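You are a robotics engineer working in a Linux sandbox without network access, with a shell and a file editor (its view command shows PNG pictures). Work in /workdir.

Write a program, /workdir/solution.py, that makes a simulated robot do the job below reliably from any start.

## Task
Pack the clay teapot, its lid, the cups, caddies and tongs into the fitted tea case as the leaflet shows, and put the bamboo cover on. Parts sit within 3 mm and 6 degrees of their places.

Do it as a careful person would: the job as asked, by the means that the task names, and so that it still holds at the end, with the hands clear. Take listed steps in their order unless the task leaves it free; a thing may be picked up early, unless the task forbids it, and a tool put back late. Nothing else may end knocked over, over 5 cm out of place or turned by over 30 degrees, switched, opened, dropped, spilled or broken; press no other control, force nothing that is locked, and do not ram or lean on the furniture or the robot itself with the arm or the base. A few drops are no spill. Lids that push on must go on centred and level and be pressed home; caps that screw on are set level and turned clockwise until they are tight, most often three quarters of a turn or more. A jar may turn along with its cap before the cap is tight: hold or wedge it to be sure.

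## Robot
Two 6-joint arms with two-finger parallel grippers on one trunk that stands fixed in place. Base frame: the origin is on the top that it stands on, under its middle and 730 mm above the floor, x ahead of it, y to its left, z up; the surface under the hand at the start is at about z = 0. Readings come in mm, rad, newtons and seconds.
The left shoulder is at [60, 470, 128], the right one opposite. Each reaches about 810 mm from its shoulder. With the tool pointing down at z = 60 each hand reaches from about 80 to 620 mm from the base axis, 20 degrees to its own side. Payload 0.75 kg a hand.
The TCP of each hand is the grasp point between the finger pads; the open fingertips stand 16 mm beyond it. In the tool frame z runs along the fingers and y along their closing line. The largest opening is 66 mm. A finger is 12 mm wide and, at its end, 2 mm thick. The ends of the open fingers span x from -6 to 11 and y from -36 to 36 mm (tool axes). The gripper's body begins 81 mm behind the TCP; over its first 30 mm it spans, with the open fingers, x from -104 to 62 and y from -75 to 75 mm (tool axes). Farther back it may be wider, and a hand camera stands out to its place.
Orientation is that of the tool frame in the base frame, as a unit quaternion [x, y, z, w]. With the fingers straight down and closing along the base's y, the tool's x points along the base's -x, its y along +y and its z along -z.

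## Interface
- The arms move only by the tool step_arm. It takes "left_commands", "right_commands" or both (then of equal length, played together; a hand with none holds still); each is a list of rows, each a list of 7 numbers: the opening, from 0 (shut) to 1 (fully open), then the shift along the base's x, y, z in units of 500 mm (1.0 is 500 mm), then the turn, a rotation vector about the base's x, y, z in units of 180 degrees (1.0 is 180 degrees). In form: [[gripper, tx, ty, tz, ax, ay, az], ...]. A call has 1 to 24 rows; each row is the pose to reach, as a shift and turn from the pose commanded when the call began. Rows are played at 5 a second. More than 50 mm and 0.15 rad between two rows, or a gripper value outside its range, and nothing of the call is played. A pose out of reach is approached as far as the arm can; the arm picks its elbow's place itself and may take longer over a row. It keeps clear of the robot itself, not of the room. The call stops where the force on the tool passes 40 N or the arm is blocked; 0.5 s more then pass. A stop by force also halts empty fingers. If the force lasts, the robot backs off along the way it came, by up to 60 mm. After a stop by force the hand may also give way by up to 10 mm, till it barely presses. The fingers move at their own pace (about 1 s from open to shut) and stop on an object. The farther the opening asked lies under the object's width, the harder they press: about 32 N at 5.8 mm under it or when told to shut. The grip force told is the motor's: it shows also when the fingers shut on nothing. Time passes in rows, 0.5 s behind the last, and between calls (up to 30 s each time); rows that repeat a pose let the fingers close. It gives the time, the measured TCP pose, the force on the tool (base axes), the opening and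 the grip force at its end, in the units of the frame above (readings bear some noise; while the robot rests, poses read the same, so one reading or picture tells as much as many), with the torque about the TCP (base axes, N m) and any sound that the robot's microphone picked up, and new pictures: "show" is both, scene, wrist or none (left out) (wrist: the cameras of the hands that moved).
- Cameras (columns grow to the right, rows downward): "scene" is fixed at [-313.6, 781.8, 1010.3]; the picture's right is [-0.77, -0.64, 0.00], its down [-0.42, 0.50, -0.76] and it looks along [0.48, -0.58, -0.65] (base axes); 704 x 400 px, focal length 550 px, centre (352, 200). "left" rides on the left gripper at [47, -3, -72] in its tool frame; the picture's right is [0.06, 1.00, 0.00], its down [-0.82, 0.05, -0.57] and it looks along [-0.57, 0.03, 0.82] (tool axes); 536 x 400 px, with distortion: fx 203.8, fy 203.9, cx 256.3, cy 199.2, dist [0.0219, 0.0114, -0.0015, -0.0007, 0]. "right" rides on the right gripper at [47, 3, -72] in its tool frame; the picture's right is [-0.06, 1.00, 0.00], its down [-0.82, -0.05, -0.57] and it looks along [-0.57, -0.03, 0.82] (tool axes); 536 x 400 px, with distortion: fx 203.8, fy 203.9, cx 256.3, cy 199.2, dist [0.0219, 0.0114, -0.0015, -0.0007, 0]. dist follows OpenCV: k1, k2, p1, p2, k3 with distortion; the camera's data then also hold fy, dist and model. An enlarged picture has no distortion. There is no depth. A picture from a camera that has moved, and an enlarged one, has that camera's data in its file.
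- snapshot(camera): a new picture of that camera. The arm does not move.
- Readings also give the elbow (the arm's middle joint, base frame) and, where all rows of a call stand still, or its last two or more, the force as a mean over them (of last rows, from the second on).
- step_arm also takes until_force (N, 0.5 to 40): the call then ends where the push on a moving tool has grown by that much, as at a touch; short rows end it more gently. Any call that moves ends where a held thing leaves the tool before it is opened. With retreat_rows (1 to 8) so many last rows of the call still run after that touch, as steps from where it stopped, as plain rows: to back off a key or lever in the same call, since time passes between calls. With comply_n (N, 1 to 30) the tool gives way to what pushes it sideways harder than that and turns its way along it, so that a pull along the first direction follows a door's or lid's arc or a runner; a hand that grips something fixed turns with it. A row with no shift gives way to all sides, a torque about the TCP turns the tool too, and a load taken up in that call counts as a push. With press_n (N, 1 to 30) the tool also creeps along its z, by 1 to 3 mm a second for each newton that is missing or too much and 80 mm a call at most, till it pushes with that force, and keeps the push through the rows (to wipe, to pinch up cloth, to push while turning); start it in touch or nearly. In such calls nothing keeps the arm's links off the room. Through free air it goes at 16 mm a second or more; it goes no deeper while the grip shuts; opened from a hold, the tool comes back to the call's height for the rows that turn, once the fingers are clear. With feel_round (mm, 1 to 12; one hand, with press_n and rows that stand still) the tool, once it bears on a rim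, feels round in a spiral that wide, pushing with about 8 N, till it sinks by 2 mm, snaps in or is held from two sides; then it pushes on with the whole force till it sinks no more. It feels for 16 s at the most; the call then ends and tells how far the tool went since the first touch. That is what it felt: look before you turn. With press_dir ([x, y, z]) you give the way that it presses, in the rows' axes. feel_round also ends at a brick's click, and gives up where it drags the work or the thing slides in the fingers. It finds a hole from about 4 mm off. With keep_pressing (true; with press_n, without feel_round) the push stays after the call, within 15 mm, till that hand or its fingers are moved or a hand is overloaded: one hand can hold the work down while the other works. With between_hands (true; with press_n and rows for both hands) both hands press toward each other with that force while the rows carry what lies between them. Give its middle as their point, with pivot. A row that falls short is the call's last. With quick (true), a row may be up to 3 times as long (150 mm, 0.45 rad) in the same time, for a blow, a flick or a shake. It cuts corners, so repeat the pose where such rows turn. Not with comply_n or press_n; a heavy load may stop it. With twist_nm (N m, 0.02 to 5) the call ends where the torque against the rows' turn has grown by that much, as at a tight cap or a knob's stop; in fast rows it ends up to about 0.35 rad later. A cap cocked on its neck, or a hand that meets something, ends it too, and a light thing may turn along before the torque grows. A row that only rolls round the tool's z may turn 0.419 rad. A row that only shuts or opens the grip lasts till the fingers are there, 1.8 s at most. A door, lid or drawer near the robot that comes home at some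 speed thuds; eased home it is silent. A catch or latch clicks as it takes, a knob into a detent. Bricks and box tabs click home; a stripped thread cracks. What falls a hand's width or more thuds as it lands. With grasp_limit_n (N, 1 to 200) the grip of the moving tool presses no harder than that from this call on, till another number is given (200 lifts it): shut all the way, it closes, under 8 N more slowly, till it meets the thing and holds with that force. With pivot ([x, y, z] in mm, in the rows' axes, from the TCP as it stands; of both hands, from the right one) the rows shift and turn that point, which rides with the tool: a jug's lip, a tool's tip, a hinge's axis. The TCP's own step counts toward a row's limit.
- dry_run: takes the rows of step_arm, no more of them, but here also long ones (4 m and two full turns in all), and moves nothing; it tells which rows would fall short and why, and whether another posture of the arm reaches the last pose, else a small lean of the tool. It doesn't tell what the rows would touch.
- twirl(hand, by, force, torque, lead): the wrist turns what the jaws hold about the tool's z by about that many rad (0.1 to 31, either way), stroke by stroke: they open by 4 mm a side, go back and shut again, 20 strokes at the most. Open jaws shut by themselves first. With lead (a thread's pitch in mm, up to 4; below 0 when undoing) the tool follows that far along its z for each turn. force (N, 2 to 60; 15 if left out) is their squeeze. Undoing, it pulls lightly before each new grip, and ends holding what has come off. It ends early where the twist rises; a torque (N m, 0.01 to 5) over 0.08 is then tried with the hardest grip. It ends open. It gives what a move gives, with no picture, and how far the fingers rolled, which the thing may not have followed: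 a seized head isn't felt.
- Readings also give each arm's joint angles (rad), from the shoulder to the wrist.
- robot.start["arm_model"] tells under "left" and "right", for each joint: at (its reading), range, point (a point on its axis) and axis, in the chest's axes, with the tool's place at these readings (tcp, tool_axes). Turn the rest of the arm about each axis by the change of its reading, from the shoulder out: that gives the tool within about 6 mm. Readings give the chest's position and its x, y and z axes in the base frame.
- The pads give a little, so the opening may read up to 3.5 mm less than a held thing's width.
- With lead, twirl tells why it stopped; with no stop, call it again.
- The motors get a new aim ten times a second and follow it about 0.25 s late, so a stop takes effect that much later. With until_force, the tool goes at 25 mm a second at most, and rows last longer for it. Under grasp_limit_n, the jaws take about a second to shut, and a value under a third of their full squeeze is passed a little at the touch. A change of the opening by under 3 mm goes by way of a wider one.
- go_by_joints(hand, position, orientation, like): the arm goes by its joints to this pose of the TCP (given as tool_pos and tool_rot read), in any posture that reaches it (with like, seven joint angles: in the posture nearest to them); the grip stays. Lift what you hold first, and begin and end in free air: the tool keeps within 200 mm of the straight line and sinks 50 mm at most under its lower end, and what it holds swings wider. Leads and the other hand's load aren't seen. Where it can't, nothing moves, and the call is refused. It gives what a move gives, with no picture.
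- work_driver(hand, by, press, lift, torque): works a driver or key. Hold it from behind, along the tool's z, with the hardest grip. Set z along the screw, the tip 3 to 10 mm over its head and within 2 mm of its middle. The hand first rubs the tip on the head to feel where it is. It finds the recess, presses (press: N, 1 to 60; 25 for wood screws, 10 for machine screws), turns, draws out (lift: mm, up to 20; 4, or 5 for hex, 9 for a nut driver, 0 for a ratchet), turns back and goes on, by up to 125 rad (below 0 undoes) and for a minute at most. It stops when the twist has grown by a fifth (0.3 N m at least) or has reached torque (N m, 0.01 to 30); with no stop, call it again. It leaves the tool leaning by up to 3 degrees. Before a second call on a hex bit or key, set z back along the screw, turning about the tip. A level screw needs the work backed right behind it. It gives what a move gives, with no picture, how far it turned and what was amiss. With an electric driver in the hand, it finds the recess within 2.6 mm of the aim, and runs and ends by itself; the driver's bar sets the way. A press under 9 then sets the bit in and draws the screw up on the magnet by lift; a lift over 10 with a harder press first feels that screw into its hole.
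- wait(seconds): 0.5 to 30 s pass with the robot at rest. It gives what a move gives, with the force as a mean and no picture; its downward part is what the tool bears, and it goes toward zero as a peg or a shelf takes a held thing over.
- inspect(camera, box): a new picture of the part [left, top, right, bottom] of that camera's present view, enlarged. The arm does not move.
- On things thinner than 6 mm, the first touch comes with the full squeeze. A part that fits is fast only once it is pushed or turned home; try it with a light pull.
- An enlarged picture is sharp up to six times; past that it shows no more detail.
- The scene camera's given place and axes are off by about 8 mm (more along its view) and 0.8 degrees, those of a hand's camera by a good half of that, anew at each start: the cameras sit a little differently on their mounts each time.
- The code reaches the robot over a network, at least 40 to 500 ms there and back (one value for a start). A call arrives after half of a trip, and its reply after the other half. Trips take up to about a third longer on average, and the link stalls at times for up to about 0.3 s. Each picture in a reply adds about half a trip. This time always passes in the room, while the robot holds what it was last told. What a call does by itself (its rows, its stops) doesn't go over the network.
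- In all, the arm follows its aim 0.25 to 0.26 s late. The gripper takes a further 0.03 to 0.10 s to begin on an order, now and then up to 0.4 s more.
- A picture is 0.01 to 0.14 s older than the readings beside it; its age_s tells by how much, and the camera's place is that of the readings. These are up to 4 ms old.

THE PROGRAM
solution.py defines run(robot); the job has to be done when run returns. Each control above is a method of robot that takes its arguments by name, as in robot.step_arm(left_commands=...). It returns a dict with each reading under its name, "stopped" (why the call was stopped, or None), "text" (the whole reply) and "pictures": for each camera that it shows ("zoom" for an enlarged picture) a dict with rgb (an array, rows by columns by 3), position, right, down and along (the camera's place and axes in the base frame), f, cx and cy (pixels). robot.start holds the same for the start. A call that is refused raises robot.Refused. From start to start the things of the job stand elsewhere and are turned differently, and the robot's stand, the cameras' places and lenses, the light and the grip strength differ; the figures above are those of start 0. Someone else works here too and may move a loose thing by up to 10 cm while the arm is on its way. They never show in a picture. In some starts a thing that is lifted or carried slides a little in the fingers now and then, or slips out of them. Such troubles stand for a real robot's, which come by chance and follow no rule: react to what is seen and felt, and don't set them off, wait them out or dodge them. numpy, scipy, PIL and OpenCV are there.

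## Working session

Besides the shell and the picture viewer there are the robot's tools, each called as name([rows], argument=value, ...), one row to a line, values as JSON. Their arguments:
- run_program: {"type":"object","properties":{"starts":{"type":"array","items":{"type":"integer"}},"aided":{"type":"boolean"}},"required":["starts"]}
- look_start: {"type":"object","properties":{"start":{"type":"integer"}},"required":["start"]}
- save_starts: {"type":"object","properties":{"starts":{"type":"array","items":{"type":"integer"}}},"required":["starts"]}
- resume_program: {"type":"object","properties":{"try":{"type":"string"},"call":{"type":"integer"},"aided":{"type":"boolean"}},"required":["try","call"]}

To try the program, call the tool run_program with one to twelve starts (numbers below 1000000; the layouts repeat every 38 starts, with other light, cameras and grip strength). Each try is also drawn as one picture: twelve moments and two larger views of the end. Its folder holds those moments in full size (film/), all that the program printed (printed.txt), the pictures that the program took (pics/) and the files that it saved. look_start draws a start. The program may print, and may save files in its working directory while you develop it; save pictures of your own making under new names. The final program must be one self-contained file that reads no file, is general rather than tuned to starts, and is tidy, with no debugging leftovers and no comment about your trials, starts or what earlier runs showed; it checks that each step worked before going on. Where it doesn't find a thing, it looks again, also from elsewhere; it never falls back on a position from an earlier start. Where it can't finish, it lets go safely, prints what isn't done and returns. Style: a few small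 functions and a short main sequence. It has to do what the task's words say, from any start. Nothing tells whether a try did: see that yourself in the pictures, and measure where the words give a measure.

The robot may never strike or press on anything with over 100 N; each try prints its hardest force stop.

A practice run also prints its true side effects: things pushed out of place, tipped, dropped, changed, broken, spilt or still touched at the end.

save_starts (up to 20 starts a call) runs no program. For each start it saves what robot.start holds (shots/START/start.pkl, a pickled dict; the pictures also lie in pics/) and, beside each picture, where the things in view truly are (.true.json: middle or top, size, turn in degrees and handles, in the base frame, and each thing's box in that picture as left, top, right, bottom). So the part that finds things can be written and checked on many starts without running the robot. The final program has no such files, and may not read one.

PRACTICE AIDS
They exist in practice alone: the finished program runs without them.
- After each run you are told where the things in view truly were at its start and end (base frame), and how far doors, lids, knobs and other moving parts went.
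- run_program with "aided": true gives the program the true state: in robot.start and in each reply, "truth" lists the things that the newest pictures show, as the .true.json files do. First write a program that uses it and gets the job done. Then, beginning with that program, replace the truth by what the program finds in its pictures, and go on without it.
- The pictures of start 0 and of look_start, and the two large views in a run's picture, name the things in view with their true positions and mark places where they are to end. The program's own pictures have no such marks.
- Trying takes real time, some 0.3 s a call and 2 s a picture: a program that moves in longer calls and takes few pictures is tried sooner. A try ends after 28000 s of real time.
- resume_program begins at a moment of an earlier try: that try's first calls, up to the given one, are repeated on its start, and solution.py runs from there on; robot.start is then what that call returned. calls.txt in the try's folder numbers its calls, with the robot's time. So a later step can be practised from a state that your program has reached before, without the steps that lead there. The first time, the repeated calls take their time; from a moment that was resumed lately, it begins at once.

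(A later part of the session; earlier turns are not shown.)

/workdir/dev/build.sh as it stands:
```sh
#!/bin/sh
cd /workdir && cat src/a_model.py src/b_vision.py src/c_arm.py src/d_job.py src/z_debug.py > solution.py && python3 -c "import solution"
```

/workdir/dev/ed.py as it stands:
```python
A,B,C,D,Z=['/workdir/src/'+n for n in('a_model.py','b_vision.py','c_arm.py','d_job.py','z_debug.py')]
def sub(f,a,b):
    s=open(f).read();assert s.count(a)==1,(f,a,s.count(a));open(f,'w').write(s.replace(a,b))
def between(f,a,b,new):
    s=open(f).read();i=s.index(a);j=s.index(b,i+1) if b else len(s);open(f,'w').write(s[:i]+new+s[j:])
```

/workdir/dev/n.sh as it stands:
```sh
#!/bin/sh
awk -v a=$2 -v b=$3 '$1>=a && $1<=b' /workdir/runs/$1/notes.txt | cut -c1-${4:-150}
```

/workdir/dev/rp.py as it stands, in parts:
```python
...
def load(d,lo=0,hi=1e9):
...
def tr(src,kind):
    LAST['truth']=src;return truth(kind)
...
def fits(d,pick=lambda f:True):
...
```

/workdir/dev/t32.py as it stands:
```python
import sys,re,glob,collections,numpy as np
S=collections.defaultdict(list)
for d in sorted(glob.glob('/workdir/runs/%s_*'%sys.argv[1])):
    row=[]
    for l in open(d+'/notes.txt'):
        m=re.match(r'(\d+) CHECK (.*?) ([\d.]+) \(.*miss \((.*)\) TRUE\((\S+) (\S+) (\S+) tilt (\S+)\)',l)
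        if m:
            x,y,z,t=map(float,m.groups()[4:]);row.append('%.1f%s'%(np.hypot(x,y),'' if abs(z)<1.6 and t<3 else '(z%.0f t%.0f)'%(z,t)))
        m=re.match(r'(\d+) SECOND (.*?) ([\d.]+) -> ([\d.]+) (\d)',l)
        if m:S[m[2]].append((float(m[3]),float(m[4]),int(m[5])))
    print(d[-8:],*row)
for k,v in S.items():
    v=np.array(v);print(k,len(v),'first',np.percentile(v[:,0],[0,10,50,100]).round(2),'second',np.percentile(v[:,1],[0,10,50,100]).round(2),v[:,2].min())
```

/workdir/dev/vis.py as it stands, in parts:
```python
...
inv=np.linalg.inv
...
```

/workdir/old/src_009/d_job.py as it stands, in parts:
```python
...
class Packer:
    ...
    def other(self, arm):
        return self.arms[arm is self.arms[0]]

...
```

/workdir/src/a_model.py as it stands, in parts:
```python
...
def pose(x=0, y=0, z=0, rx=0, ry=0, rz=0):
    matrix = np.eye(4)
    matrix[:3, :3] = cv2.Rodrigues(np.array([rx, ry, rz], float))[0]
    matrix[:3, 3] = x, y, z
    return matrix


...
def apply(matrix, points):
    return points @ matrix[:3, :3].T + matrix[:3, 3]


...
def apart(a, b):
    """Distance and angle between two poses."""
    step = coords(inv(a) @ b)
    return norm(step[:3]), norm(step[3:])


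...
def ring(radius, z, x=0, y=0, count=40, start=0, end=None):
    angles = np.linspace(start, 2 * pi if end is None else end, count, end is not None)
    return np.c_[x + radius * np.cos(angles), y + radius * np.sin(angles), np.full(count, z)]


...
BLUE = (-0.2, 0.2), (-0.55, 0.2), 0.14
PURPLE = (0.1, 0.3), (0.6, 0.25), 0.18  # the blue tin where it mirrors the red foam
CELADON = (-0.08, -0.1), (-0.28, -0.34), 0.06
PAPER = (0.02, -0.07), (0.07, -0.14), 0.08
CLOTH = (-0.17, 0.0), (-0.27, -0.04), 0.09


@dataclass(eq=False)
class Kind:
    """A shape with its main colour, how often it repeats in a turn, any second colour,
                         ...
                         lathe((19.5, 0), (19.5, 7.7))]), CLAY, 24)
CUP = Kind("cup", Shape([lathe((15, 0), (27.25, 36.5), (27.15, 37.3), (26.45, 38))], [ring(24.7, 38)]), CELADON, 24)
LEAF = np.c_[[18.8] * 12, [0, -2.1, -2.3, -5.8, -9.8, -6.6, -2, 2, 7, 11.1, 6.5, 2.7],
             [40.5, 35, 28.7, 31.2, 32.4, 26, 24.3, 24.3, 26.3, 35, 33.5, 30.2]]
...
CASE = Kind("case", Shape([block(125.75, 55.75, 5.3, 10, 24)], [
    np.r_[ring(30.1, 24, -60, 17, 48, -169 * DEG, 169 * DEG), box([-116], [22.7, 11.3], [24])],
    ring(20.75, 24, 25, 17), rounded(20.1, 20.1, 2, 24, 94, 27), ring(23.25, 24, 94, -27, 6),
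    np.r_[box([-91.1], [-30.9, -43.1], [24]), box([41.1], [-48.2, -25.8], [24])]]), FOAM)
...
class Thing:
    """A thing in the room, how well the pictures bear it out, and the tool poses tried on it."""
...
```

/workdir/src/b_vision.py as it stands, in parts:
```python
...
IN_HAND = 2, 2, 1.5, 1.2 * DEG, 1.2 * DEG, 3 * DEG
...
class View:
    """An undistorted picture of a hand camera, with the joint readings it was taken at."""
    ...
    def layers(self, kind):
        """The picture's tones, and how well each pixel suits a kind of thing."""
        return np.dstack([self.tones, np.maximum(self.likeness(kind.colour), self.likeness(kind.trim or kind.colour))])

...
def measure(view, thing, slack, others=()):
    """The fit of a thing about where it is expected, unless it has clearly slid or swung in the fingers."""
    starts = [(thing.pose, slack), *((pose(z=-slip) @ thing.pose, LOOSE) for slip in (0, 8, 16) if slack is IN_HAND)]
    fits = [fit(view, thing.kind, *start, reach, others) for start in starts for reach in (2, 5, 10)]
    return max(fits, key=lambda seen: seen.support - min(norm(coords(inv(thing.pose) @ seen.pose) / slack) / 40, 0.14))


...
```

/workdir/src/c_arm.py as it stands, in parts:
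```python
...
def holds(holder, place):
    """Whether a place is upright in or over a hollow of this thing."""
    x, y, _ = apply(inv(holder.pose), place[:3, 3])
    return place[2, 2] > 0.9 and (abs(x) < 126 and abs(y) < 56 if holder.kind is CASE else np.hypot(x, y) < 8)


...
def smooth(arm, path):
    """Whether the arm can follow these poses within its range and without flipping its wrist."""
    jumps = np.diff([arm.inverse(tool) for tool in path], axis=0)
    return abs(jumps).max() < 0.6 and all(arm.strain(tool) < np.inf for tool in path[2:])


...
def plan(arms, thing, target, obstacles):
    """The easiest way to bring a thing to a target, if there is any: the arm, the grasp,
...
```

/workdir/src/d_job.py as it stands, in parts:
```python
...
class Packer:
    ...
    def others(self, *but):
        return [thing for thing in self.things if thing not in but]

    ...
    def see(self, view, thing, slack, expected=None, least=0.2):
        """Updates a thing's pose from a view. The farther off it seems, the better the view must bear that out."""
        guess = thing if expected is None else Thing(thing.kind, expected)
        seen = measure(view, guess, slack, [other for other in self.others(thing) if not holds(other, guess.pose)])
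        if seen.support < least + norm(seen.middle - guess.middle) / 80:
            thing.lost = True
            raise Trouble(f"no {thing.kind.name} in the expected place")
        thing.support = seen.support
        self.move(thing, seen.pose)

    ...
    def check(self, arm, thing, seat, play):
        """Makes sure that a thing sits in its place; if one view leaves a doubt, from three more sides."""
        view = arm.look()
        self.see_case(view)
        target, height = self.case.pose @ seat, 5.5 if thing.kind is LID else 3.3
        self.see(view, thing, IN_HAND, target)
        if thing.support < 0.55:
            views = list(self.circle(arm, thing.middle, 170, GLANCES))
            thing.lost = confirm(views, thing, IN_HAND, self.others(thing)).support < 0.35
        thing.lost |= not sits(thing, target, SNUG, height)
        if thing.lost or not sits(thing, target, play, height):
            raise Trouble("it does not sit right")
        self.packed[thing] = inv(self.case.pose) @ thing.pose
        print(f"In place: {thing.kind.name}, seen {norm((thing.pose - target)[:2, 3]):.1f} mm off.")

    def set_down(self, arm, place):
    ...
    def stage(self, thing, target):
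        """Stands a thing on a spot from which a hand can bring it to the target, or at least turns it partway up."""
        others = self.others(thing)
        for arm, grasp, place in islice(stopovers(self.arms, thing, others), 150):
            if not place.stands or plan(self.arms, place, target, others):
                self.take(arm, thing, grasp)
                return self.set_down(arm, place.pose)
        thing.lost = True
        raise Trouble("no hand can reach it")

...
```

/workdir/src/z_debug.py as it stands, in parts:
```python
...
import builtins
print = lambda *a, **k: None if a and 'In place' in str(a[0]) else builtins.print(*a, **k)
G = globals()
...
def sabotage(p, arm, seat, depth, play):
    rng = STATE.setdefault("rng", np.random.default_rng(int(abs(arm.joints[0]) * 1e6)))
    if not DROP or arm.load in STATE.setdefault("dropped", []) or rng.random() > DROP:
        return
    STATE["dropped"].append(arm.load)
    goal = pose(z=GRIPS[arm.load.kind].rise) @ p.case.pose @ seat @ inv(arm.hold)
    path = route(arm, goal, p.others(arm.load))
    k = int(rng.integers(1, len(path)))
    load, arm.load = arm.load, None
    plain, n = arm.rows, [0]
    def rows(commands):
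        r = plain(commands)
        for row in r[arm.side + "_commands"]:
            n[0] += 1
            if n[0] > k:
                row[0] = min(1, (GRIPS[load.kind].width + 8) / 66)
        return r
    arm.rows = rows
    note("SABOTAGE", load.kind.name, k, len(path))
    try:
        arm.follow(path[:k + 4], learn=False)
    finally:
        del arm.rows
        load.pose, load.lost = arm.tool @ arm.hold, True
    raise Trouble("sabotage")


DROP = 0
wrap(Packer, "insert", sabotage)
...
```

run_program(starts=[164,165,166,167,168,169,170,171,172,173,174,175], aided=true)

```text
start 164: the program ran to its end; ended at 278 s after 161 calls; force stops 0; side effects: none; picture: runs/019_start164/film.png
truly, at the start (base frame, mm): fitted tea case middle [318.0, -16.0, 12.0], turned -88.0 degrees; bamboo tongs middle [453.0, -7.0, 9.0], turned 49.0 degrees; clay teapot middle [176.0, 160.0, 30.0], turned 19.0 degrees; clay lid middle [303.0, 215.0, 13.0], turned -163.0 degrees; celadon cup middle [150.0, -188.0, 19.0], turned 136.0 degrees; celadon cup middle [236.0, -293.0, 19.0], turned -97.0 degrees; celadon cup middle [178.0, 28.0, 19.0], turned 25.0 degrees; celadon cup middle [370.0, -241.0, 19.0], turned -56.0 degrees; square caddy middle [165.0, -80.0, 31.0], turned 148.0 degrees; six-sided caddy middle [379.0, -329.0, 31.0], turned -168.0 degrees; bamboo cover middle [574.0, 263.0, 56.0], turned -41.0 degrees; leaflet middle [635.0, -211.0, 133.0], turned -92.0 degrees
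truly, at the end (base frame, mm): fitted tea case middle [318.0, -16.0, 12.0], turned -88.0 degrees; bamboo tongs middle [477.0, -55.0, 9.0], turned 60.0 degrees; clay teapot middle [176.0, 160.0, 30.0], turned 19.0 degrees; clay lid middle [303.0, 215.0, 13.0], turned -163.0 degrees; celadon cup middle [150.0, -188.0, 19.0], turned 136.0 degrees; celadon cup middle [236.0, -293.0, 19.0], turned -97.0 degrees; celadon cup middle [178.0, 28.0, 19.0], turned 25.0 degrees; celadon cup middle [370.0, -241.0, 19.0], turned -56.0 degrees; square caddy middle [165.0, -80.0, 31.0], turned 148.0 degrees; six-sided caddy middle [379.0, -329.0, 31.0], turned -168.0 degrees; bamboo cover middle [574.0, 263.0, 56.0], turned -41.0 degrees; leaflet middle [635.0, -211.0, 133.0], turned -92.0 degrees
Setback with the tongs: the fingers do not hold it.
jumps).max() < 0.6 and all(arm.strain(tool) < np.inf for tool in path[2:])
           ~~~~~~~~~~~~~~^^
    return umr_maximum(a, axis, None, out, keepdims, initial, where)
ValueError: zero-size array to reduction operation maximum which has no identity

161 calls 1078 s 184 cpu 1 troubles

start 165: the program ran to its end; ended at 615 s after 436 calls; force stops 0; side effects: none; picture: runs/019_start165/film.png
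truly, at the start (base frame, mm): fitted tea case middle [315.0, 50.0, 12.0], turned -90.0 degrees; bamboo tongs middle [140.0, -9.0, 9.0], turned -125.0 degrees; clay teapot middle [64.0, 287.0, 30.0], turned 170.0 degrees; clay lid middle [259.0, 260.0, 13.0], turned -112.0 degrees; celadon cup middle [173.0, 127.0, 19.0], turned 43.0 degrees; celadon cup middle [298.0, -243.0, 19.0], turned 6.0 degrees; celadon cup middle [184.0, -126.0, 19.0], turned 118.0 degrees; celadon cup middle [440.0, 45.0, 19.0], turned -105.0 degrees; square caddy middle [427.0, -205.0, 31.0], turned 125.0 degrees; six-sided caddy middle [284.0, -318.0, 31.0], turned 14.0 degrees; bamboo cover middle [564.0, 340.0, 56.0], turned -123.0 degrees; leaflet middle [624.0, -48.0, 133.0], turned -92.0 degrees
truly, at the end (base frame, mm): fitted tea case middle [315.0, 50.0, 12.0], turned -90.0 degrees; bamboo cover middle [315.0, 49.0, 66.0], turned 90.0 degrees
436 calls 1694 s 234 cpu 0 troubles

start 166: the program ran to its end; ended at 613 s after 458 calls; force stops 0; side effects: none; picture: runs/019_start166/film.png
truly, at the start (base frame, mm): fitted tea case middle [321.0, -14.0, 12.0], turned -92.0 degrees; bamboo tongs middle [448.0, -117.0, 9.0], turned 75.0 degrees; clay teapot middle [113.0, 141.0, 30.0], turned 106.0 degrees; clay lid middle [302.0, 217.0, 13.0], turned -69.0 degrees; celadon cup middle [323.0, -365.0, 19.0], turned 90.0 degrees; celadon cup middle [189.0, -281.0, 19.0], turned -42.0 degrees; celadon cup middle [323.0, -255.0, 19.0], turned -146.0 degrees; square caddy middle [229.0, -184.0, 31.0], turned -5.0 degrees; six-sided caddy middle [474.0, -327.0, 31.0], turned -54.0 degrees; bamboo cover middle [542.0, 290.0, 56.0], turned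 -136.0 degrees; leaflet middle [634.0, -97.0, 133.0], turned -87.0 degrees
truly, at the end (base frame, mm): fitted tea case middle [321.0, -14.0, 12.0], turned -92.0 degrees; bamboo cover middle [321.0, -15.0, 66.0], turned 88.0 degrees
Setback with the cup: no cup in the expected place.
458 calls 1707 s 250 cpu 1 troubles

start 167: the program ran to its end; ended at 627 s after 477 calls; force stops 0; side effects: none; picture: runs/019_start167/film.png
truly, at the start (base frame, mm): fitted tea case middle [322.0, -51.0, 12.0], turned 90.0 degrees; bamboo tongs middle [352.0, 195.0, 9.0], turned -119.0 degrees; clay teapot middle [213.0, 154.0, 30.0], turned 168.0 degrees; clay lid middle [451.0, -11.0, 13.0], turned -5.0 degrees; celadon cup middle [448.0, -197.0, 19.0], turned 86.0 degrees; celadon cup middle [70.0, -86.0, 19.0], turned 3.0 degrees; celadon cup middle [330.0, -274.0, 19.0], turned -171.0 degrees; celadon cup middle [55.0, -190.0, 19.0], turned 54.0 degrees; square caddy middle [212.0, -28.0, 31.0], turned -21.0 degrees; six-sided caddy middle [452.0, -96.0, 31.0], turned -17.0 degrees; bamboo cover middle [543.0, 315.0, 56.0], turned -50.0 degrees; leaflet middle [644.0, -198.0, 133.0], turned -89.0 degrees
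truly, at the end (base frame, mm): fitted tea case middle [323.0, -51.0, 12.0], turned 90.0 degrees; bamboo cover middle [324.0, -51.0, 66.0], turned -90.0 degrees
477 calls 1698 s 225 cpu 0 troubles

start 168: the program ran to its end; ended at 870 s after 659 calls; force stops 0; side effects: none; picture: runs/019_start168/film.png
truly, at the start (base frame, mm): fitted tea case middle [297.0, 58.0, 12.0], turned -89.0 degrees; bamboo tongs middle [428.0, 38.0, 9.0], turned -68.0 degrees; clay teapot middle [239.0, 290.0, 30.0], turned 150.0 degrees; clay lid middle [421.0, 222.0, 13.0], turned -98.0 degrees; celadon cup middle [141.0, 100.0, 19.0], turned 128.0 degrees; celadon cup middle [136.0, -230.0, 19.0], turned 144.0 degrees; celadon cup middle [347.0, -144.0, 19.0], turned -103.0 degrees; celadon cup middle [184.0, -337.0, 19.0], turned 19.0 degrees; square caddy middle [303.0, -235.0, 31.0], turned 122.0 degrees; six-sided caddy middle [560.0, -285.0, 31.0], turned -66.0 degrees; bamboo cover middle [547.0, 399.0, 56.0], turned -174.0 degrees; leaflet middle [624.0, 3.0, 133.0], turned -97.0 degrees
truly, at the end (base frame, mm): fitted tea case middle [297.0, 58.0, 12.0], turned -89.0 degrees; bamboo cover middle [297.0, 57.0, 66.0], turned 91.0 degrees
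Setback with the cup: no cup in the expected place.
Setback with the cup: it does not sit right.
Setback with the cup: it does not sit right.
659 calls 2049 s 279 cpu 3 troubles

start 169: the program ran to its end; ended at 681 s after 426 calls; force stops 0; side effects: none; picture: runs/019_start169/film.png
truly, at the start (base frame, mm): fitted tea case middle [355.0, -77.0, 12.0], turned -91.0 degrees; bamboo tongs middle [486.0, -49.0, 9.0], turned 66.0 degrees; clay teapot middle [306.0, 153.0, 30.0], turned -3.0 degrees; clay lid middle [315.0, 231.0, 13.0], turned 170.0 degrees; celadon cup middle [120.0, -164.0, 19.0], turned 62.0 degrees; celadon cup middle [196.0, -267.0, 19.0], turned -92.0 degrees; celadon cup middle [147.0, -42.0, 19.0], turned -67.0 degrees; celadon cup middle [445.0, -332.0, 19.0], turned -84.0 degrees; square caddy middle [462.0, -212.0, 31.0], turned -85.0 degrees; six-sided caddy middle [240.0, -362.0, 31.0], turned -80.0 degrees; bamboo cover middle [557.0, 215.0, 56.0], turned -97.0 degrees; leaflet middle [641.0, -163.0, 133.0], turned -90.0 degrees
truly, at the end (base frame, mm): fitted tea case middle [355.0, -77.0, 12.0], turned -91.0 degrees; bamboo cover middle [355.0, -78.0, 66.0], turned -91.0 degrees
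426 calls 1707 s 224 cpu 0 troubles

start 170: the program ran to its end; ended at 716 s after 505 calls; force stops 0; side effects: none; picture: runs/019_start170/film.png
truly, at the start (base frame, mm): fitted tea case middle [328.0, -35.0, 12.0], turned -86.0 degrees; bamboo tongs middle [476.0, -158.0, 9.0], turned 65.0 degrees; clay teapot middle [175.0, 128.0, 30.0], turned 155.0 degrees; clay lid middle [344.0, 179.0, 13.0], turned -174.0 degrees; celadon cup middle [385.0, -227.0, 19.0], turned 148.0 degrees; celadon cup middle [191.0, -82.0, 19.0], turned -31.0 degrees; celadon cup middle [255.0, -283.0, 19.0], turned 83.0 degrees; square caddy middle [449.0, -349.0, 31.0], turned 134.0 degrees; six-sided caddy middle [198.0, -366.0, 31.0], turned 109.0 degrees; bamboo cover middle [555.0, 289.0, 56.0], turned -88.0 degrees; leaflet middle [634.0, -149.0, 133.0], turned -92.0 degrees
truly, at the end (base frame, mm): fitted tea case middle [328.0, -35.0, 12.0], turned -86.0 degrees; bamboo cover middle [328.0, -36.0, 66.0], turned -86.0 degrees
Setback with the lid: no lid in the expected place.
505 calls 1836 s 262 cpu 2 troubles

start 171: the program ran to its end; ended at 584 s after 420 calls; force stops 0; side effects: none; picture: runs/019_start171/film.png
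truly, at the start (base frame, mm): fitted tea case middle [314.0, 33.0, 12.0], turned -90.0 degrees; bamboo tongs middle [453.0, 82.0, 9.0], turned 110.0 degrees; clay teapot middle [70.0, 117.0, 30.0], turned 131.0 degrees; clay lid middle [376.0, 246.0, 13.0], turned -45.0 degrees; celadon cup middle [284.0, -233.0, 19.0], turned 105.0 degrees; celadon cup middle [176.0, 11.0, 19.0], turned -1.0 degrees; celadon cup middle [277.0, -339.0, 19.0], turned -125.0 degrees; celadon cup middle [458.0, -192.0, 19.0], turned 119.0 degrees; square caddy middle [209.0, 151.0, 31.0], turned 159.0 degrees; six-sided caddy middle [365.0, -328.0, 31.0], turned 38.0 degrees; bamboo cover middle [539.0, 351.0, 56.0], turned -113.0 degrees; leaflet middle [628.0, -65.0, 133.0], turned -88.0 degrees
truly, at the end (base frame, mm): fitted tea case middle [314.0, 33.0, 12.0], turned -90.0 degrees; bamboo cover middle [314.0, 33.0, 66.0], turned 89.0 degrees
420 calls 1587 s 212 cpu 0 troubles

start 172: the program ran to its end; ended at 691 s after 488 calls; force stops 0; side effects: none; picture: runs/019_start172/film.png
truly, at the start (base frame, mm): fitted tea case middle [324.0, -20.0, 12.0], turned 94.0 degrees; bamboo tongs middle [459.0, -111.0, 9.0], turned 59.0 degrees; clay teapot middle [123.0, 149.0, 30.0], turned 89.0 degrees; clay lid middle [255.0, 230.0, 13.0], turned -25.0 degrees; celadon cup middle [200.0, -39.0, 19.0], turned -86.0 degrees; celadon cup middle [228.0, -405.0, 19.0], turned -116.0 degrees; celadon cup middle [108.0, -262.0, 19.0], turned 98.0 degrees; celadon cup middle [150.0, -137.0, 19.0], turned 20.0 degrees; square caddy middle [376.0, -444.0, 31.0], turned 111.0 degrees; six-sided caddy middle [331.0, -301.0, 31.0], turned -42.0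 degrees; bamboo cover middle [566.0, 224.0, 56.0], turned 91.0 degrees; leaflet middle [631.0, -203.0, 133.0], turned -94.0 degrees
truly, at the end (base frame, mm): fitted tea case middle [324.0, -20.0, 12.0], turned 94.0 degrees; bamboo cover middle [325.0, -20.0, 66.0], turned 94.0 degrees
Setback with the cup: the fingers do not hold it.
488 calls 1841 s 263 cpu 1 troubles

start 173: the program ran to its end; ended at 833 s after 609 calls; force stops 0; side effects: none; picture: runs/019_start173/film.png
truly, at the start (base frame, mm): fitted tea case middle [315.0, 50.0, 12.0], turned -90.0 degrees; bamboo tongs middle [450.0, 28.0, 9.0], turned 137.0 degrees; clay teapot middle [247.0, 291.0, 30.0], turned -10.0 degrees; clay lid middle [136.0, 200.0, 13.0], turned 142.0 degrees; celadon cup middle [100.0, -36.0, 19.0], turned 110.0 degrees; celadon cup middle [115.0, -162.0, 19.0], turned -104.0 degrees; celadon cup middle [237.0, -364.0, 19.0], turned 75.0 degrees; celadon cup middle [290.0, -213.0, 19.0], turned -24.0 degrees; square caddy middle [203.0, 39.0, 31.0], turned 145.0 degrees; six-sided caddy middle [484.0, -188.0, 31.0], turned 83.0 degrees; bamboo cover middle [566.0, 268.0, 56.0], turned -165.0 degrees; leaflet middle [633.0, -87.0, 133.0], turned -89.0 degrees
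truly, at the end (base frame, mm): fitted tea case middle [315.0, 50.0, 12.0], turned -90.0 degrees; bamboo cover middle [315.0, 50.0, 66.0], turned 90.0 degrees
Setback with the cup: it does not sit right.
Setback with the cup: no cup in the expected place.
Setback with the cup: it does not sit right.
609 calls 1980 s 266 cpu 3 troubles

start 174: the program ran to its end; ended at 654 s after 431 calls; force stops 0; side effects: none; picture: runs/019_start174/film.png
truly, at the start (base frame, mm): fitted tea case middle [265.0, 50.0, 12.0], turned -90.0 degrees; bamboo tongs middle [128.0, 16.0, 9.0], turned -86.0 degrees; clay teapot middle [155.0, 317.0, 30.0], turned -31.0 degrees; clay lid middle [136.0, 180.0, 13.0], turned 25.0 degrees; celadon cup middle [258.0, -181.0, 19.0], turned 1.0 degrees; celadon cup middle [39.0, -195.0, 19.0], turned 15.0 degrees; celadon cup middle [256.0, -370.0, 19.0], turned -102.0 degrees; celadon cup middle [320.0, -267.0, 19.0], turned -170.0 degrees; square caddy middle [378.0, 10.0, 31.0], turned -127.0 degrees; six-sided caddy middle [376.0, -184.0, 31.0], turned -143.0 degrees; bamboo cover middle [425.0, 394.0, 56.0], turned -96.0 degrees; leaflet middle [570.0, -125.0, 133.0], turned -93.0 degrees
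truly, at the end (base frame, mm): fitted tea case middle [265.0, 50.0, 12.0], turned -90.0 degrees; bamboo cover middle [265.0, 50.0, 66.0], turned -91.0 degrees
431 calls 1645 s 212 cpu 0 troubles

start 175: the program ran to its end; ended at 677 s after 445 calls; force stops 0; side effects: none; picture: runs/019_start175/film.png
truly, at the start (base frame, mm): fitted tea case middle [318.0, -91.0, 12.0], turned -93.0 degrees; bamboo tongs middle [440.0, 76.0, 9.0], turned -111.0 degrees; clay teapot middle [246.0, 195.0, 30.0], turned 36.0 degrees; clay lid middle [174.0, -133.0, 13.0], turned 88.0 degrees; celadon cup middle [166.0, -42.0, 19.0], turned 159.0 degrees; celadon cup middle [368.0, -314.0, 19.0], turned -91.0 degrees; celadon cup middle [462.0, -246.0, 19.0], turned -134.0 degrees; celadon cup middle [250.0, -346.0, 19.0], turned 150.0 degrees; square caddy middle [431.0, -100.0, 31.0], turned -118.0 degrees; six-sided caddy middle [464.0, -462.0, 31.0], turned 111.0 degrees; bamboo cover middle [582.0, 171.0, 56.0], turned 86.0 degrees; leaflet middle [636.0, -201.0, 133.0], turned -93.0 degrees
truly, at the end (base frame, mm): fitted tea case middle [318.0, -91.0, 12.0], turned -93.0 degrees; bamboo cover middle [318.0, -92.0, 66.0], turned 87.0 degrees
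Setback with the cup: no cup in the expected place.
445 calls 1728 s 241 cpu 1 troubles
```

```bash
cd /workdir/dev; python3 t32.py 019 | cut -c1-220; python3 t41.py 019 | grep BAD
```

```text
start164
start165 1.0 2.0 2.0 1.0 1.0 1.0 0.0 1.4 1.5 1.0
start166 1.0 2.7 0.6 0.6 1.8 1.8 0.6 0.7 0.2 1.0
start167 1.3 0.0 1.4 1.0 1.0 1.0 2.0 1.4 2.2 1.0
start168 0.7 1.7 0.3 0.9 0.8 0.9 1.8 1.8 2.3 0.6 0.5 1.0
start169 1.2 1.6 0.3 1.4 1.4 0.7 1.6 0.6 0.6 1.0
start170 0.8 1.2 0.2 0.4 1.3 0.7 0.7 1.3 0.7 1.0
start171 1.2 1.0 0.0 1.0 0.0 1.0 1.0 1.4 1.0 0.0
start172 0.5 1.2 0.2 1.0 1.0 0.8 0.7 1.0 1.5 1.0
start173 1.2 2.2 1.4 1.0 2.2 2.0 2.0 1.0 1.4 1.0 1.5 0.0
start174 0.3 1.0 1.4 1.0 1.4 1.0 1.0 1.0 1.0 0.0
start175 1.0 1.1 1.0 0.7 1.1 0.3 1.2 0.7 0.6 1.0
cup 10 first [0.39 0.42 0.48 0.55] second [0.5  0.5  0.53 0.61] 3.0
square caddy 4 first [0.53 0.53 0.54 0.54] second [0.57 0.57 0.59 0.62] 3.0
```

```bash
cd /workdir/dev && ./n.sh 019_start164 88 170 170 | grep -v glide; grep -A30 CRASH ../runs/019_start164/notes.txt | grep "^  File" | awk '{print $NF}' | paste -sd' '; grep -h "CHECK cup\|SECOND cup" ../runs/019_start1{68,73}/notes.txt | cut -c1-160
```

```text
96 PLAN tongs right lean 10.00 [0.76 0.9  0.81 0.05 1.26 2.85] [ 1.15  0.77  1.01 -0.08  1.52 -0.44]
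101  see tongs 0.91 (0.3 0.7 1.3 | 0.2 -0.0 0.0)
103  see tongs 0.91 (-0.6 -0.0 0.8 | -0.0 -0.1 0.0)
105  see tongs 0.91 (0.0 -0.0 0.1 | 0.3 -0.1 -0.0)
107   shut 13.00
108 SETDOWN right [480. -60.   0.] tilt 0.00 tool 14.59
111  see tongs 0.89 (1.3 -0.6 -0.3 | 0.6 0.0 0.0)
111  see case 0.67 (-1.2 0.4 1.2 | -0.1 0.2 0.1)
127 PLAN tongs right lean 10.00 [0.76 0.91 0.8  0.07 1.27 2.84] [ 1.15  0.77  1.   -0.07  1.52 -0.44]
131  see tongs 0.97 (-0.2 0.6 -0.0 | -0.3 -0.2 -0.2)
133  see tongs 0.79 (-0.2 0.0 -0.4 | 0.1 -0.2 -0.1)
135  see tongs 0.62 (-0.4 -0.3 -0.7 | 0.2 -0.1 0.0)
137   shut 16.20
140 REPLY step_arm stopped in row 1 (right hand): the held thing left the tool; the commanded pose is now the measured one ["right joints allow a turn about the tool's z 
140 TROUBLE the fingers do not hold it ['insert', 'travel', 'follow', 'play']
153 FOUND tongs 0.67 [482. -55.   8.] tilt 0 TRUE [477. -55.   9.] 0
153 PLAN tongs
161 CRASH Traceback (most recent call last):
run run lenient_pack pack bring stage stopovers smooth _amax
232 CHECK cup 0.87 (0.0 0.5 -0.4 | 0.5 -0.0 -0.1) miss (0.0 0.5 -0.4 | 0.5 -0.0 -0.1) TRUE(0.6 0.7 0.0 tilt 0)
266 CHECK cup 0.47 (1.8 1.7 -1.4 | 0.4 -1.7 -0.0) miss (1.8 1.7 -1.4 | 0.4 -1.7 -0.0) TRUE(-0.0 0.8 0.0 tilt 0)
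275 SECOND cup 0.47 -> 0.58 3 (-0.5 0.8 0.0 | -0.2 -0.1 -0.0)
307 CHECK cup 0.65 (0.8 3.2 -1.6 | 1.7 -0.7 0.9) miss (0.8 3.2 -1.6 | 1.7 -0.7 0.9) TRUE(0.6 0.7 0.0 tilt 0)
341 CHECK cup 0.63 (-3.0 2.9 -1.9 | 1.3 0.8 -1.9) miss (-3.0 2.9 -1.9 | 1.3 0.8 -1.9) TRUE(-1.2 1.4 0.0 tilt 0)
422 CHECK cup 0.67 (-2.4 2.8 -1.3 | 1.5 0.5 -0.9) miss (-2.4 2.8 -1.3 | 1.5 0.5 -0.9) TRUE(-1.2 1.4 0.0 tilt 0)
555 CHECK cup 0.64 (-1.8 0.9 -0.5 | -0.2 -0.7 -0.2) miss (-1.8 0.9 -0.5 | -0.2 -0.7 -0.2) TRUE(-1.7 1.6 0.0 tilt 0)
230 CHECK cup 0.39 (-1.2 0.9 0.3 | -0.2 0.7 -0.2) miss (-1.2 0.9 0.3 | -0.2 0.7 -0.2) TRUE(-0.9 0.5 0.0 tilt 0)
239 SECOND cup 0.39 -> 0.50 3 (-0.7 -1.0 0.2 | 0.2 -0.1 -0.0)
271 CHECK cup 0.48 (-1.4 1.4 -0.3 | 0.3 0.1 0.1) miss (-1.4 1.4 -0.3 | 0.3 0.1 0.1) TRUE(-2.0 1.0 0.0 tilt 0)
280 SECOND cup 0.48 -> 0.55 3 (-0.8 0.2 0.1 | 0.0 -0.2 0.0)
312 CHECK cup 0.62 (-2.0 1.1 -0.7 | 0.5 -0.7 -0.0) miss (-2.0 1.1 -0.7 | 0.5 -0.7 -0.0) TRUE(-2.0 0.0 0.0 tilt 0)
371 CHECK cup 0.61 (-0.1 0.7 -0.4 | -0.8 0.0 -0.2) miss (-0.1 0.7 -0.4 | -0.8 0.0 -0.2) TRUE(0.0 2.0 0.0 tilt 0)
422 CHECK cup 0.67 (0.2 4.3 -2.3 | 2.8 -0.6 1.4) miss (0.2 4.3 -2.3 | 2.8 -0.6 1.4) TRUE(0.0 1.0 0.0 tilt 0)
496 CHECK cup 0.61 (0.5 1.1 -0.5 | -0.5 0.0 -0.5) miss (0.5 1.1 -0.5 | -0.5 0.0 -0.5) TRUE(1.0 1.0 0.0 tilt 0)
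```

```bash
cd /workdir/dev && cat > t52.py <<'E'
from rp import *
import multiprocessing as mp
def one(d):
    out=[]
    F=pickle.load(open(d+'/fits.pkl','rb'));I=[f['i'] for f in F if f['kind']=='cup' and 'check' in f['by']]
    for f,v in fits(d,lambda f:f['kind']=='cup' and (f['i'] in I or f['i']+4 in I) ):
        tg=f['case']@f['seat'];n=int(round((f['seat'][2,3]-10)/12));below=[Thing(CUP,pose(z=-12*(k+1))@tg) for k in range(n)]
        try:t=min(tr(v.truth,CUP),key=lambda t:apart(inv(tr(v.truth,CASE)[0].pose)@t.pose,f['seat'])[0]);true=apply(inv(tr(v.truth,CASE)[0].pose),t.centre)
        except Exception:continue
        r=['check' in f['by'],n]
        for CUP.trim,O in ((),f['O']),((),f['O']+below),(((-.12,-.2),(-.12,-.35),.06),f['O']+below):
            View.layers.cache_clear();m=S.measure.__closure__[-1].cell_contents(v,f['G'],IN_HAND,O);r+=[m.support,*(apply(inv(f['case']),m.middle)-true)]
        out.append(r)
    return np.array(out).reshape(-1,14)
R=np.vstack(mp.Pool(2).map(one,sorted(glob.glob('../runs/01[89]_*'))))
for c in (0,1):
  for n in ((0,),(1,2,3)):
    s=R[(R[:,0]==c)&np.isin(R[:,1],n)];print('check' if c else 'pre',n,len(s))
    for k in (2,6,10):print('   sup',np.percentile(s[:,k],[0,10,50]),'xy',np.percentile(np.hypot(s[:,k+1],s[:,k+2]),[50,90,100]),'z',np.percentile(s[:,k+3],[0,50,100]))
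E
OMP_NUM_THREADS=1 python3 t52.py
```

```text
pre (0,) 23
   sup [0.28 0.35 0.47] xy [0.56 1.13 1.5 ] z [-2.06 -0.5   0.44]
   sup [0.28 0.35 0.47] xy [0.56 1.13 1.5 ] z [-2.06 -0.5   0.44]
   sup [0.5  0.56 0.67] xy [0.54 1.11 1.5 ] z [-2.17 -0.53  0.36]
pre (1, 2, 3) 76
   sup [0.36 0.53 0.67] xy [0.76 1.29 2.47] z [-2.13 -0.59  0.85]
   sup [0.4  0.58 0.73] xy [0.77 1.33 3.07] z [-2.09 -0.5   0.84]
   sup [0.66 0.72 0.82] xy [0.79 1.32 2.37] z [-2.24 -0.46  0.78]
check (0,) 23
   sup [0.39 0.42 0.6 ] xy [0.56 1.24 1.92] z [-1.41 -0.43  0.44]
   sup [0.39 0.42 0.6 ] xy [0.56 1.24 1.92] z [-1.41 -0.43  0.44]
   sup [0.46 0.64 0.75] xy [0.56 1.16 1.71] z [-1.42 -0.4   0.37]
check (1, 2, 3) 76
   sup [0.47 0.56 0.69] xy [0.86 1.49 2.4 ] z [-2.35 -0.59  0.12]
   sup [0.52 0.59 0.71] xy [0.82 1.26 1.77] z [-1.73 -0.55  0.07]
   sup [0.58 0.67 0.76] xy [0.7  1.18 1.98] z [-1.84 -0.49  0.29]
```

```bash
cd /workdir/dev && python3 - <<'E'
from ed import *
sub(A,"PURPLE = (0.1, 0.3), (0.6, 0.25), 0.18  # the blue tin where it mirrors the red foam\n","")
sub(A,"CLOTH = (-0.17, 0.0), (-0.27, -0.04), 0.09\n","""CLOTH = (-0.17, 0.0), (-0.27, -0.04), 0.09
# Blue tin and celadon where they mirror the red foam.
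PURPLE = (0.1, 0.3), (0.6, 0.25), 0.18
OLIVE = (-0.12, -0.2), (-0.12, -0.35), 0.06
""")
sub(A,"[ring(24.7, 38)]), CELADON, 24)","[ring(24.7, 38)]),\n           CELADON, 24, trim=OLIVE)")
sub(D,'''        seen = measure(view, guess, slack, [other for other in self.others(thing) if not holds(other, guess.pose)])
''','''        hiding = [other for other in self.others(thing) if other.kind is CUP or not holds(other, guess.pose)]
        seen = measure(view, guess, slack, hiding)
''')
sub(D,"seen {norm((thing.pose - target)[:2, 3]):.1f} mm off","seen {norm((thing.middle - Thing(thing.kind, target).middle)[:2]):.1f} mm off") if 0 else None
sub(C,"abs(jumps).max() < 0.6","abs(jumps).max(initial=0) < 0.6")
sub(D,'''            if not place.stands or plan(self.arms, place, target, others):
''','''            askew = [Thing(thing.kind, place.pose @ pose(rz=error)) for error in (-0.12, 0.12)]
            if not place.stands or all(plan(self.arms, start, target, others) for start in askew):
''')
sub(D,'''        print(f"In place: {thing.kind.name}, seen {norm((thing.pose - target)[:2, 3]):.1f} mm off.")
''','''        offset = thing.middle - apply(target, thing.kind.shape.middle)
        print(f"In place: {thing.kind.name}, seen {norm(offset[:2]):.1f} mm aside.")
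''')
E
./build.sh; grep -n "\.max()\|\.min()\|argmax\|max(\|min(" ../src/[bcd]*.py | grep -v "np.m\|initial" | cut -c8-150 | wc -l
```

```text
40
```

```bash
cd /workdir/dev && cp -r ../src ../old/src_019b && sed -i 's/^DROP = 0$/DROP = 0.4/' ../src/z_debug.py && python3 - <<'E'
from ed import *
sub(Z,"None if a and 'In place' in str(a[0])","None if a and ('In place' in str(a[0]) or 'sabotage' in str(a[0]))")
sub(Z,"rng.random() > DROP:","rng.random() > DROP * (0.3 if arm.load.kind is CUP else 1.2):")
E
./build.sh
```

```text
(no output)
```

run_program(starts=[176,177,178,179,181,182,183,184,185,187], aided=true)

```text
start 176: the program ran to its end; ended at 882 s after 501 calls; force stops 0; side effects: none; picture: runs/020_start176/film.png
truly, at the start (base frame, mm): fitted tea case middle [297.0, 38.0, 12.0], turned -93.0 degrees; bamboo tongs middle [483.0, -152.0, 9.0], turned -72.0 degrees; clay teapot middle [139.0, 158.0, 30.0], turned 35.0 degrees; clay lid middle [276.0, 307.0, 13.0], turned -160.0 degrees; celadon cup middle [124.0, 16.0, 19.0], turned -145.0 degrees; celadon cup middle [121.0, -89.0, 19.0], turned 41.0 degrees; celadon cup middle [292.0, -216.0, 19.0], turned -76.0 degrees; celadon cup middle [449.0, -310.0, 19.0], turned 63.0 degrees; square caddy middle [416.0, -169.0, 31.0], turned 80.0 degrees; six-sided caddy middle [472.0, -11.0, 31.0], turned -38.0 degrees; bamboo cover middle [474.0, 279.0, 56.0], turned -87.0 degrees; leaflet middle [638.0, -125.0, 133.0], turned -88.0 degrees
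truly, at the end (base frame, mm): fitted tea case middle [297.0, 38.0, 12.0], turned -93.0 degrees; bamboo cover middle [297.0, 38.0, 66.0], turned -93.0 degrees
501 calls 2546 s 398 cpu 2 troubles

start 177: the program ran to its end; ended at 916 s after 580 calls; force stops 0; side effects: none; picture: runs/020_start177/film.png
truly, at the start (base frame, mm): fitted tea case middle [285.0, -29.0, 12.0], turned -84.0 degrees; bamboo tongs middle [413.0, 16.0, 9.0], turned -113.0 degrees; clay teapot middle [214.0, 208.0, 30.0], turned 55.0 degrees; clay lid middle [310.0, 150.0, 13.0], turned -90.0 degrees; celadon cup middle [119.0, -264.0, 19.0], turned -82.0 degrees; celadon cup middle [167.0, -344.0, 19.0], turned 9.0 degrees; celadon cup middle [296.0, -290.0, 19.0], turned -178.0 degrees; celadon cup middle [74.0, -91.0, 19.0], turned -120.0 degrees; square caddy middle [97.0, -5.0, 31.0], turned -128.0 degrees; six-sided caddy middle [319.0, -403.0, 31.0], turned 167.0 degrees; bamboo cover middle [431.0, 259.0, 56.0], turned 179.0 degrees; leaflet middle [586.0, -170.0, 133.0], turned -91.0 degrees
truly, at the end (base frame, mm): fitted tea case middle [285.0, -29.0, 12.0], turned -84.0 degrees; bamboo cover middle [286.0, -30.0, 66.0], turned 96.0 degrees
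580 calls 2441 s 398 cpu 4 troubles

start 178: the program ran to its end; ended at 918 s after 594 calls; force stops 0; side effects: none; picture: runs/020_start178/film.png
truly, at the start (base frame, mm): fitted tea case middle [275.0, 2.0, 12.0], turned -86.0 degrees; bamboo tongs middle [413.0, 13.0, 9.0], turned -113.0 degrees; clay teapot middle [83.0, 298.0, 30.0], turned 67.0 degrees; clay lid middle [120.0, 18.0, 13.0], turned -121.0 degrees; celadon cup middle [120.0, -224.0, 19.0], turned 101.0 degrees; celadon cup middle [79.0, -321.0, 19.0], turned -35.0 degrees; celadon cup middle [202.0, 213.0, 19.0], turned 92.0 degrees; celadon cup middle [259.0, -199.0, 19.0], turned 19.0 degrees; square caddy middle [339.0, -274.0, 31.0], turned -70.0 degrees; six-sided caddy middle [318.0, -412.0, 31.0], turned -70.0 degrees; bamboo cover middle [490.0, 318.0, 56.0], turned -157.0 degrees; leaflet middle [584.0, -67.0, 133.0], turned -91.0 degrees
truly, at the end (base frame, mm): fitted tea case middle [275.0, 2.0, 12.0], turned -86.0 degrees; bamboo cover middle [276.0, 1.0, 66.0], turned 93.0 degrees
Setback with the square caddy: the fingers do not hold it.
Setback with the six-sided caddy: the fingers do not hold it.
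594 calls 2758 s 517 cpu 6 troubles

start 179: the program ran to its end; ended at 881 s after 539 calls; force stops 0; side effects: none; picture: runs/020_start179/film.png
truly, at the start (base frame, mm): fitted tea case middle [261.0, -38.0, 12.0], turned -71.0 degrees; bamboo tongs middle [466.0, -17.0, 9.0], turned 85.0 degrees; clay teapot middle [150.0, 250.0, 30.0], turned -13.0 degrees; clay lid middle [309.0, 177.0, 13.0], turned 83.0 degrees; celadon cup middle [180.0, -280.0, 19.0], turned -90.0 degrees; celadon cup middle [316.0, -445.0, 19.0], turned -137.0 degrees; celadon cup middle [384.0, -285.0, 19.0], turned -73.0 degrees; celadon cup middle [219.0, -376.0, 19.0], turned 139.0 degrees; square caddy middle [408.0, 4.0, 31.0], turned -122.0 degrees; six-sided caddy middle [413.0, -159.0, 31.0], turned -109.0 degrees; bamboo cover middle [524.0, 296.0, 56.0], turned -30.0 degrees; leaflet middle [622.0, -202.0, 133.0], turned -86.0 degrees
truly, at the end (base frame, mm): fitted tea case middle [261.0, -38.0, 12.0], turned -71.0 degrees; bamboo cover middle [262.0, -37.0, 66.0], turned -71.0 degrees
Setback with the cup: no cup in the expected place.
539 calls 2533 s 453 cpu 5 troubles

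start 181: the program ran to its end; ended at 1044 s after 538 calls; force stops 0; side effects: none; picture: runs/020_start181/film.png
truly, at the start (base frame, mm): fitted tea case middle [320.0, -23.0, 12.0], turned -95.0 degrees; bamboo tongs middle [455.0, 83.0, 9.0], turned -120.0 degrees; clay teapot middle [246.0, 344.0, 30.0], turned 161.0 degrees; clay lid middle [346.0, 197.0, 13.0], turned -59.0 degrees; celadon cup middle [185.0, -246.0, 19.0], turned -65.0 degrees; celadon cup middle [488.0, -97.0, 19.0], turned -93.0 degrees; celadon cup middle [149.0, 63.0, 19.0], turned -103.0 degrees; celadon cup middle [381.0, -317.0, 19.0], turned -145.0 degrees; square caddy middle [487.0, -186.0, 31.0], turned 169.0 degrees; six-sided caddy middle [280.0, -328.0, 31.0], turned -48.0 degrees; bamboo cover middle [563.0, 336.0, 56.0], turned -79.0 degrees; leaflet middle [641.0, -172.0, 133.0], turned -91.0 degrees
truly, at the end (base frame, mm): fitted tea case middle [320.0, -23.0, 12.0], turned -95.0 degrees; bamboo cover middle [320.0, -24.0, 66.0], turned -96.0 degrees
538 calls 2731 s 432 cpu 3 troubles

start 182: the program ran to its end; ended at 812 s after 532 calls; force stops 0; side effects: none; picture: runs/020_start182/film.png
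truly, at the start (base frame, mm): fitted tea case middle [250.0, -5.0, 12.0], turned 4.0 degrees; bamboo tongs middle [477.0, -29.0, 9.0], turned -97.0 degrees; clay teapot middle [40.0, 181.0, 30.0], turned -51.0 degrees; clay lid middle [262.0, 418.0, 13.0], turned -69.0 degrees; celadon cup middle [425.0, -232.0, 19.0], turned 37.0 degrees; celadon cup middle [170.0, -232.0, 19.0], turned 107.0 degrees; celadon cup middle [269.0, 222.0, 19.0], turned -136.0 degrees; celadon cup middle [316.0, -336.0, 19.0], turned -149.0 degrees; square caddy middle [342.0, -222.0, 31.0], turned -160.0 degrees; six-sided caddy middle [172.0, -328.0, 31.0], turned -27.0 degrees; bamboo cover middle [561.0, 324.0, 56.0], turned 122.0 degrees; leaflet middle [628.0, -68.0, 133.0], turned -96.0 degrees
truly, at the end (base frame, mm): fitted tea case middle [250.0, -5.0, 12.0], turned 4.0 degrees; bamboo cover middle [250.0, -5.0, 66.0], turned -176.0 degrees
Setback with the cup: no cup in the expected place.
532 calls 2291 s 360 cpu 4 troubles

start 183: the program ran to its end; ended at 1052 s after 548 calls; force stops 0; side effects: none; picture: runs/020_start183/film.png
truly, at the start (base frame, mm): fitted tea case middle [289.0, 116.0, 12.0], turned -96.0 degrees; bamboo tongs middle [424.0, 62.0, 9.0], turned 110.0 degrees; clay teapot middle [218.0, 375.0, 30.0], turned -94.0 degrees; clay lid middle [154.0, 96.0, 13.0], turned 144.0 degrees; celadon cup middle [125.0, 8.0, 19.0], turned -14.0 degrees; celadon cup middle [272.0, -163.0, 19.0], turned 119.0 degrees; celadon cup middle [183.0, -109.0, 19.0], turned -170.0 degrees; celadon cup middle [165.0, -265.0, 19.0], turned 128.0 degrees; square caddy middle [354.0, -307.0, 31.0], turned 28.0 degrees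; six-sided caddy middle [462.0, -166.0, 31.0], turned 165.0 degrees; bamboo cover middle [496.0, 408.0, 56.0], turned -99.0 degrees; leaflet middle [646.0, -12.0, 133.0], turned -90.0 degrees
truly, at the end (base frame, mm): fitted tea case middle [289.0, 116.0, 12.0], turned -96.0 degrees; bamboo cover middle [289.0, 115.0, 66.0], turned -96.0 degrees
548 calls 2812 s 458 cpu 4 troubles

start 184: the program ran to its end; ended at 1615 s after 753 calls; force stops 0; side effects: none; picture: runs/020_start184/film.png
truly, at the start (base frame, mm): fitted tea case middle [196.0, 43.0, 12.0], turned -82.0 degrees; bamboo tongs middle [363.0, 75.0, 9.0], turned 80.0 degrees; clay teapot middle [174.0, 332.0, 30.0], turned -44.0 degrees; clay lid middle [110.0, 223.0, 13.0], turned 4.0 degrees; celadon cup middle [106.0, -337.0, 19.0], turned -152.0 degrees; celadon cup middle [52.0, -147.0, 19.0], turned 8.0 degrees; celadon cup middle [336.0, -150.0, 19.0], turned 86.0 degrees; celadon cup middle [185.0, -154.0, 19.0], turned 35.0 degrees; square caddy middle [375.0, -68.0, 31.0], turned -48.0 degrees; six-sided caddy middle [84.0, -252.0, 31.0], turned -6.0 degrees; bamboo cover middle [416.0, 382.0, 56.0], turned -22.0 degrees; leaflet middle [540.0, -90.0, 133.0], turned -89.0 degrees
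truly, at the end (base frame, mm): fitted tea case middle [196.0, 43.0, 12.0], turned -82.0 degrees; bamboo tongs middle [360.0, 72.0, 8.0], turned 65.0 degrees; bamboo cover middle [196.0, 43.0, 66.0], turned -83.0 degrees
Setback with the tongs: no hand can reach it.
Setback with the tongs: no hand can reach it.
Setback with the tongs: no hand can reach it.
Setback with the tongs: no hand can reach it.
Setback with the tongs: no hand can reach it.
Setback with the tongs: no hand can reach it.
Setback with the tongs: no hand can reach it.
Setback with the tongs: no hand can reach it.
Setback with the tongs: no hand can reach it.
GAVE UP tongs
Setback with the square caddy: the fingers do not hold it.
753 calls 3661 s 809 cpu 14 troubles

start 185: the program ran to its end; ended at 1032 s after 620 calls; force stops 0; side effects: none; picture: runs/020_start185/film.png
truly, at the start (base frame, mm): fitted tea case middle [278.0, 100.0, 12.0], turned -91.0 degrees; bamboo tongs middle [386.0, 44.0, 9.0], turned 76.0 degrees; clay teapot middle [288.0, 345.0, 30.0], turned -102.0 degrees; clay lid middle [89.0, 40.0, 13.0], turned 79.0 degrees; celadon cup middle [120.0, -170.0, 19.0], turned -7.0 degrees; celadon cup middle [164.0, -261.0, 19.0], turned -124.0 degrees; celadon cup middle [266.0, -340.0, 19.0], turned 153.0 degrees; celadon cup middle [424.0, -121.0, 19.0], turned 83.0 degrees; square caddy middle [134.0, -29.0, 31.0], turned 106.0 degrees; six-sided caddy middle [316.0, -205.0, 31.0], turned 117.0 degrees; bamboo cover middle [538.0, 344.0, 56.0], turned 162.0 degrees; leaflet middle [622.0, -103.0, 133.0], turned -91.0 degrees
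truly, at the end (base frame, mm): fitted tea case middle [278.0, 100.0, 12.0], turned -92.0 degrees; bamboo cover middle [279.0, 100.0, 66.0], turned 88.0 degrees
620 calls 2850 s 529 cpu 5 troubles

start 187: the program ran to its end; ended at 1143 s after 701 calls; force stops 0; side effects: none; picture: runs/020_start187/film.png
truly, at the start (base frame, mm): fitted tea case middle [265.0, 0.0, 12.0], turned -90.0 degrees; bamboo tongs middle [404.0, 14.0, 9.0], turned 144.0 degrees; clay teapot middle [246.0, 237.0, 30.0], turned -166.0 degrees; clay lid middle [125.0, 84.0, 13.0], turned -178.0 degrees; celadon cup middle [286.0, -223.0, 19.0], turned 160.0 degrees; celadon cup middle [106.0, -43.0, 19.0], turned -80.0 degrees; celadon cup middle [329.0, -335.0, 19.0], turned 106.0 degrees; celadon cup middle [67.0, -292.0, 19.0], turned 96.0 degrees; square caddy middle [400.0, -140.0, 31.0], turned -25.0 degrees; six-sided caddy middle [426.0, -213.0, 31.0], turned -11.0 degrees; bamboo cover middle [458.0, 306.0, 56.0], turned -103.0 degrees; leaflet middle [576.0, -188.0, 133.0], turned -91.0 degrees
truly, at the end (base frame, mm): fitted tea case middle [265.0, 0.0, 12.0], turned -90.0 degrees; bamboo cover middle [265.0, 1.0, 66.0], turned -90.0 degrees
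Setback with the tongs: it does not go in.
701 calls 2823 s 444 cpu 5 troubles
```

```bash
cd /workdir/dev && sed -i 's/^DROP = 0.4$/DROP = 0/' ../src/z_debug.py && ./build.sh; python3 t32.py 020 | cut -c1-220; python3 t41.py 020 | grep BAD
```

```text
start176 0.4 2.2 1.5 0.9 1.6 0.9 0.9 1.3 1.2 0.0
start177 1.4 0.6 0.6 1.1 1.1 1.0 0.5 1.5 2.0 1.4
start178 0.9 1.5 0.2 0.8 1.0 1.3 1.7 1.9 0.9 1.4
start179 0.2 1.7 2.3 0.9 1.9 0.9 1.2 0.9 1.1 1.4
start181 0.6 1.1 0.9 0.9 1.8 2.4 3.1 1.9 0.9 1.0
start182 1.6 0.9 0.8 0.7 1.1 1.0 0.7 1.0 0.7 0.0
start183 0.2(z0 t180) 1.0 1.2 0.4 0.4 0.8 0.7 1.2 0.4 1.0
start184 1.2 0.9 0.6 1.3 1.3 0.5 1.8 0.4 0.0
start185 0.6 1.6 0.4 1.0 1.1 1.1 1.6 1.1 1.6 1.0
start187 1.3 1.0 2.0 0.0 1.4 2.0 2.2 1.4 1.0 1.0
square caddy 3 first [0.46 0.47 0.52 0.54] second [0.56 0.56 0.58 0.67] 3.0
cup 1 first [0.53 0.53 0.53 0.53] second [0.63 0.63 0.63 0.63] 3.0
lid 1 first [0.51 0.51 0.51 0.51] second [0.62 0.62 0.62 0.62] 3.0
```

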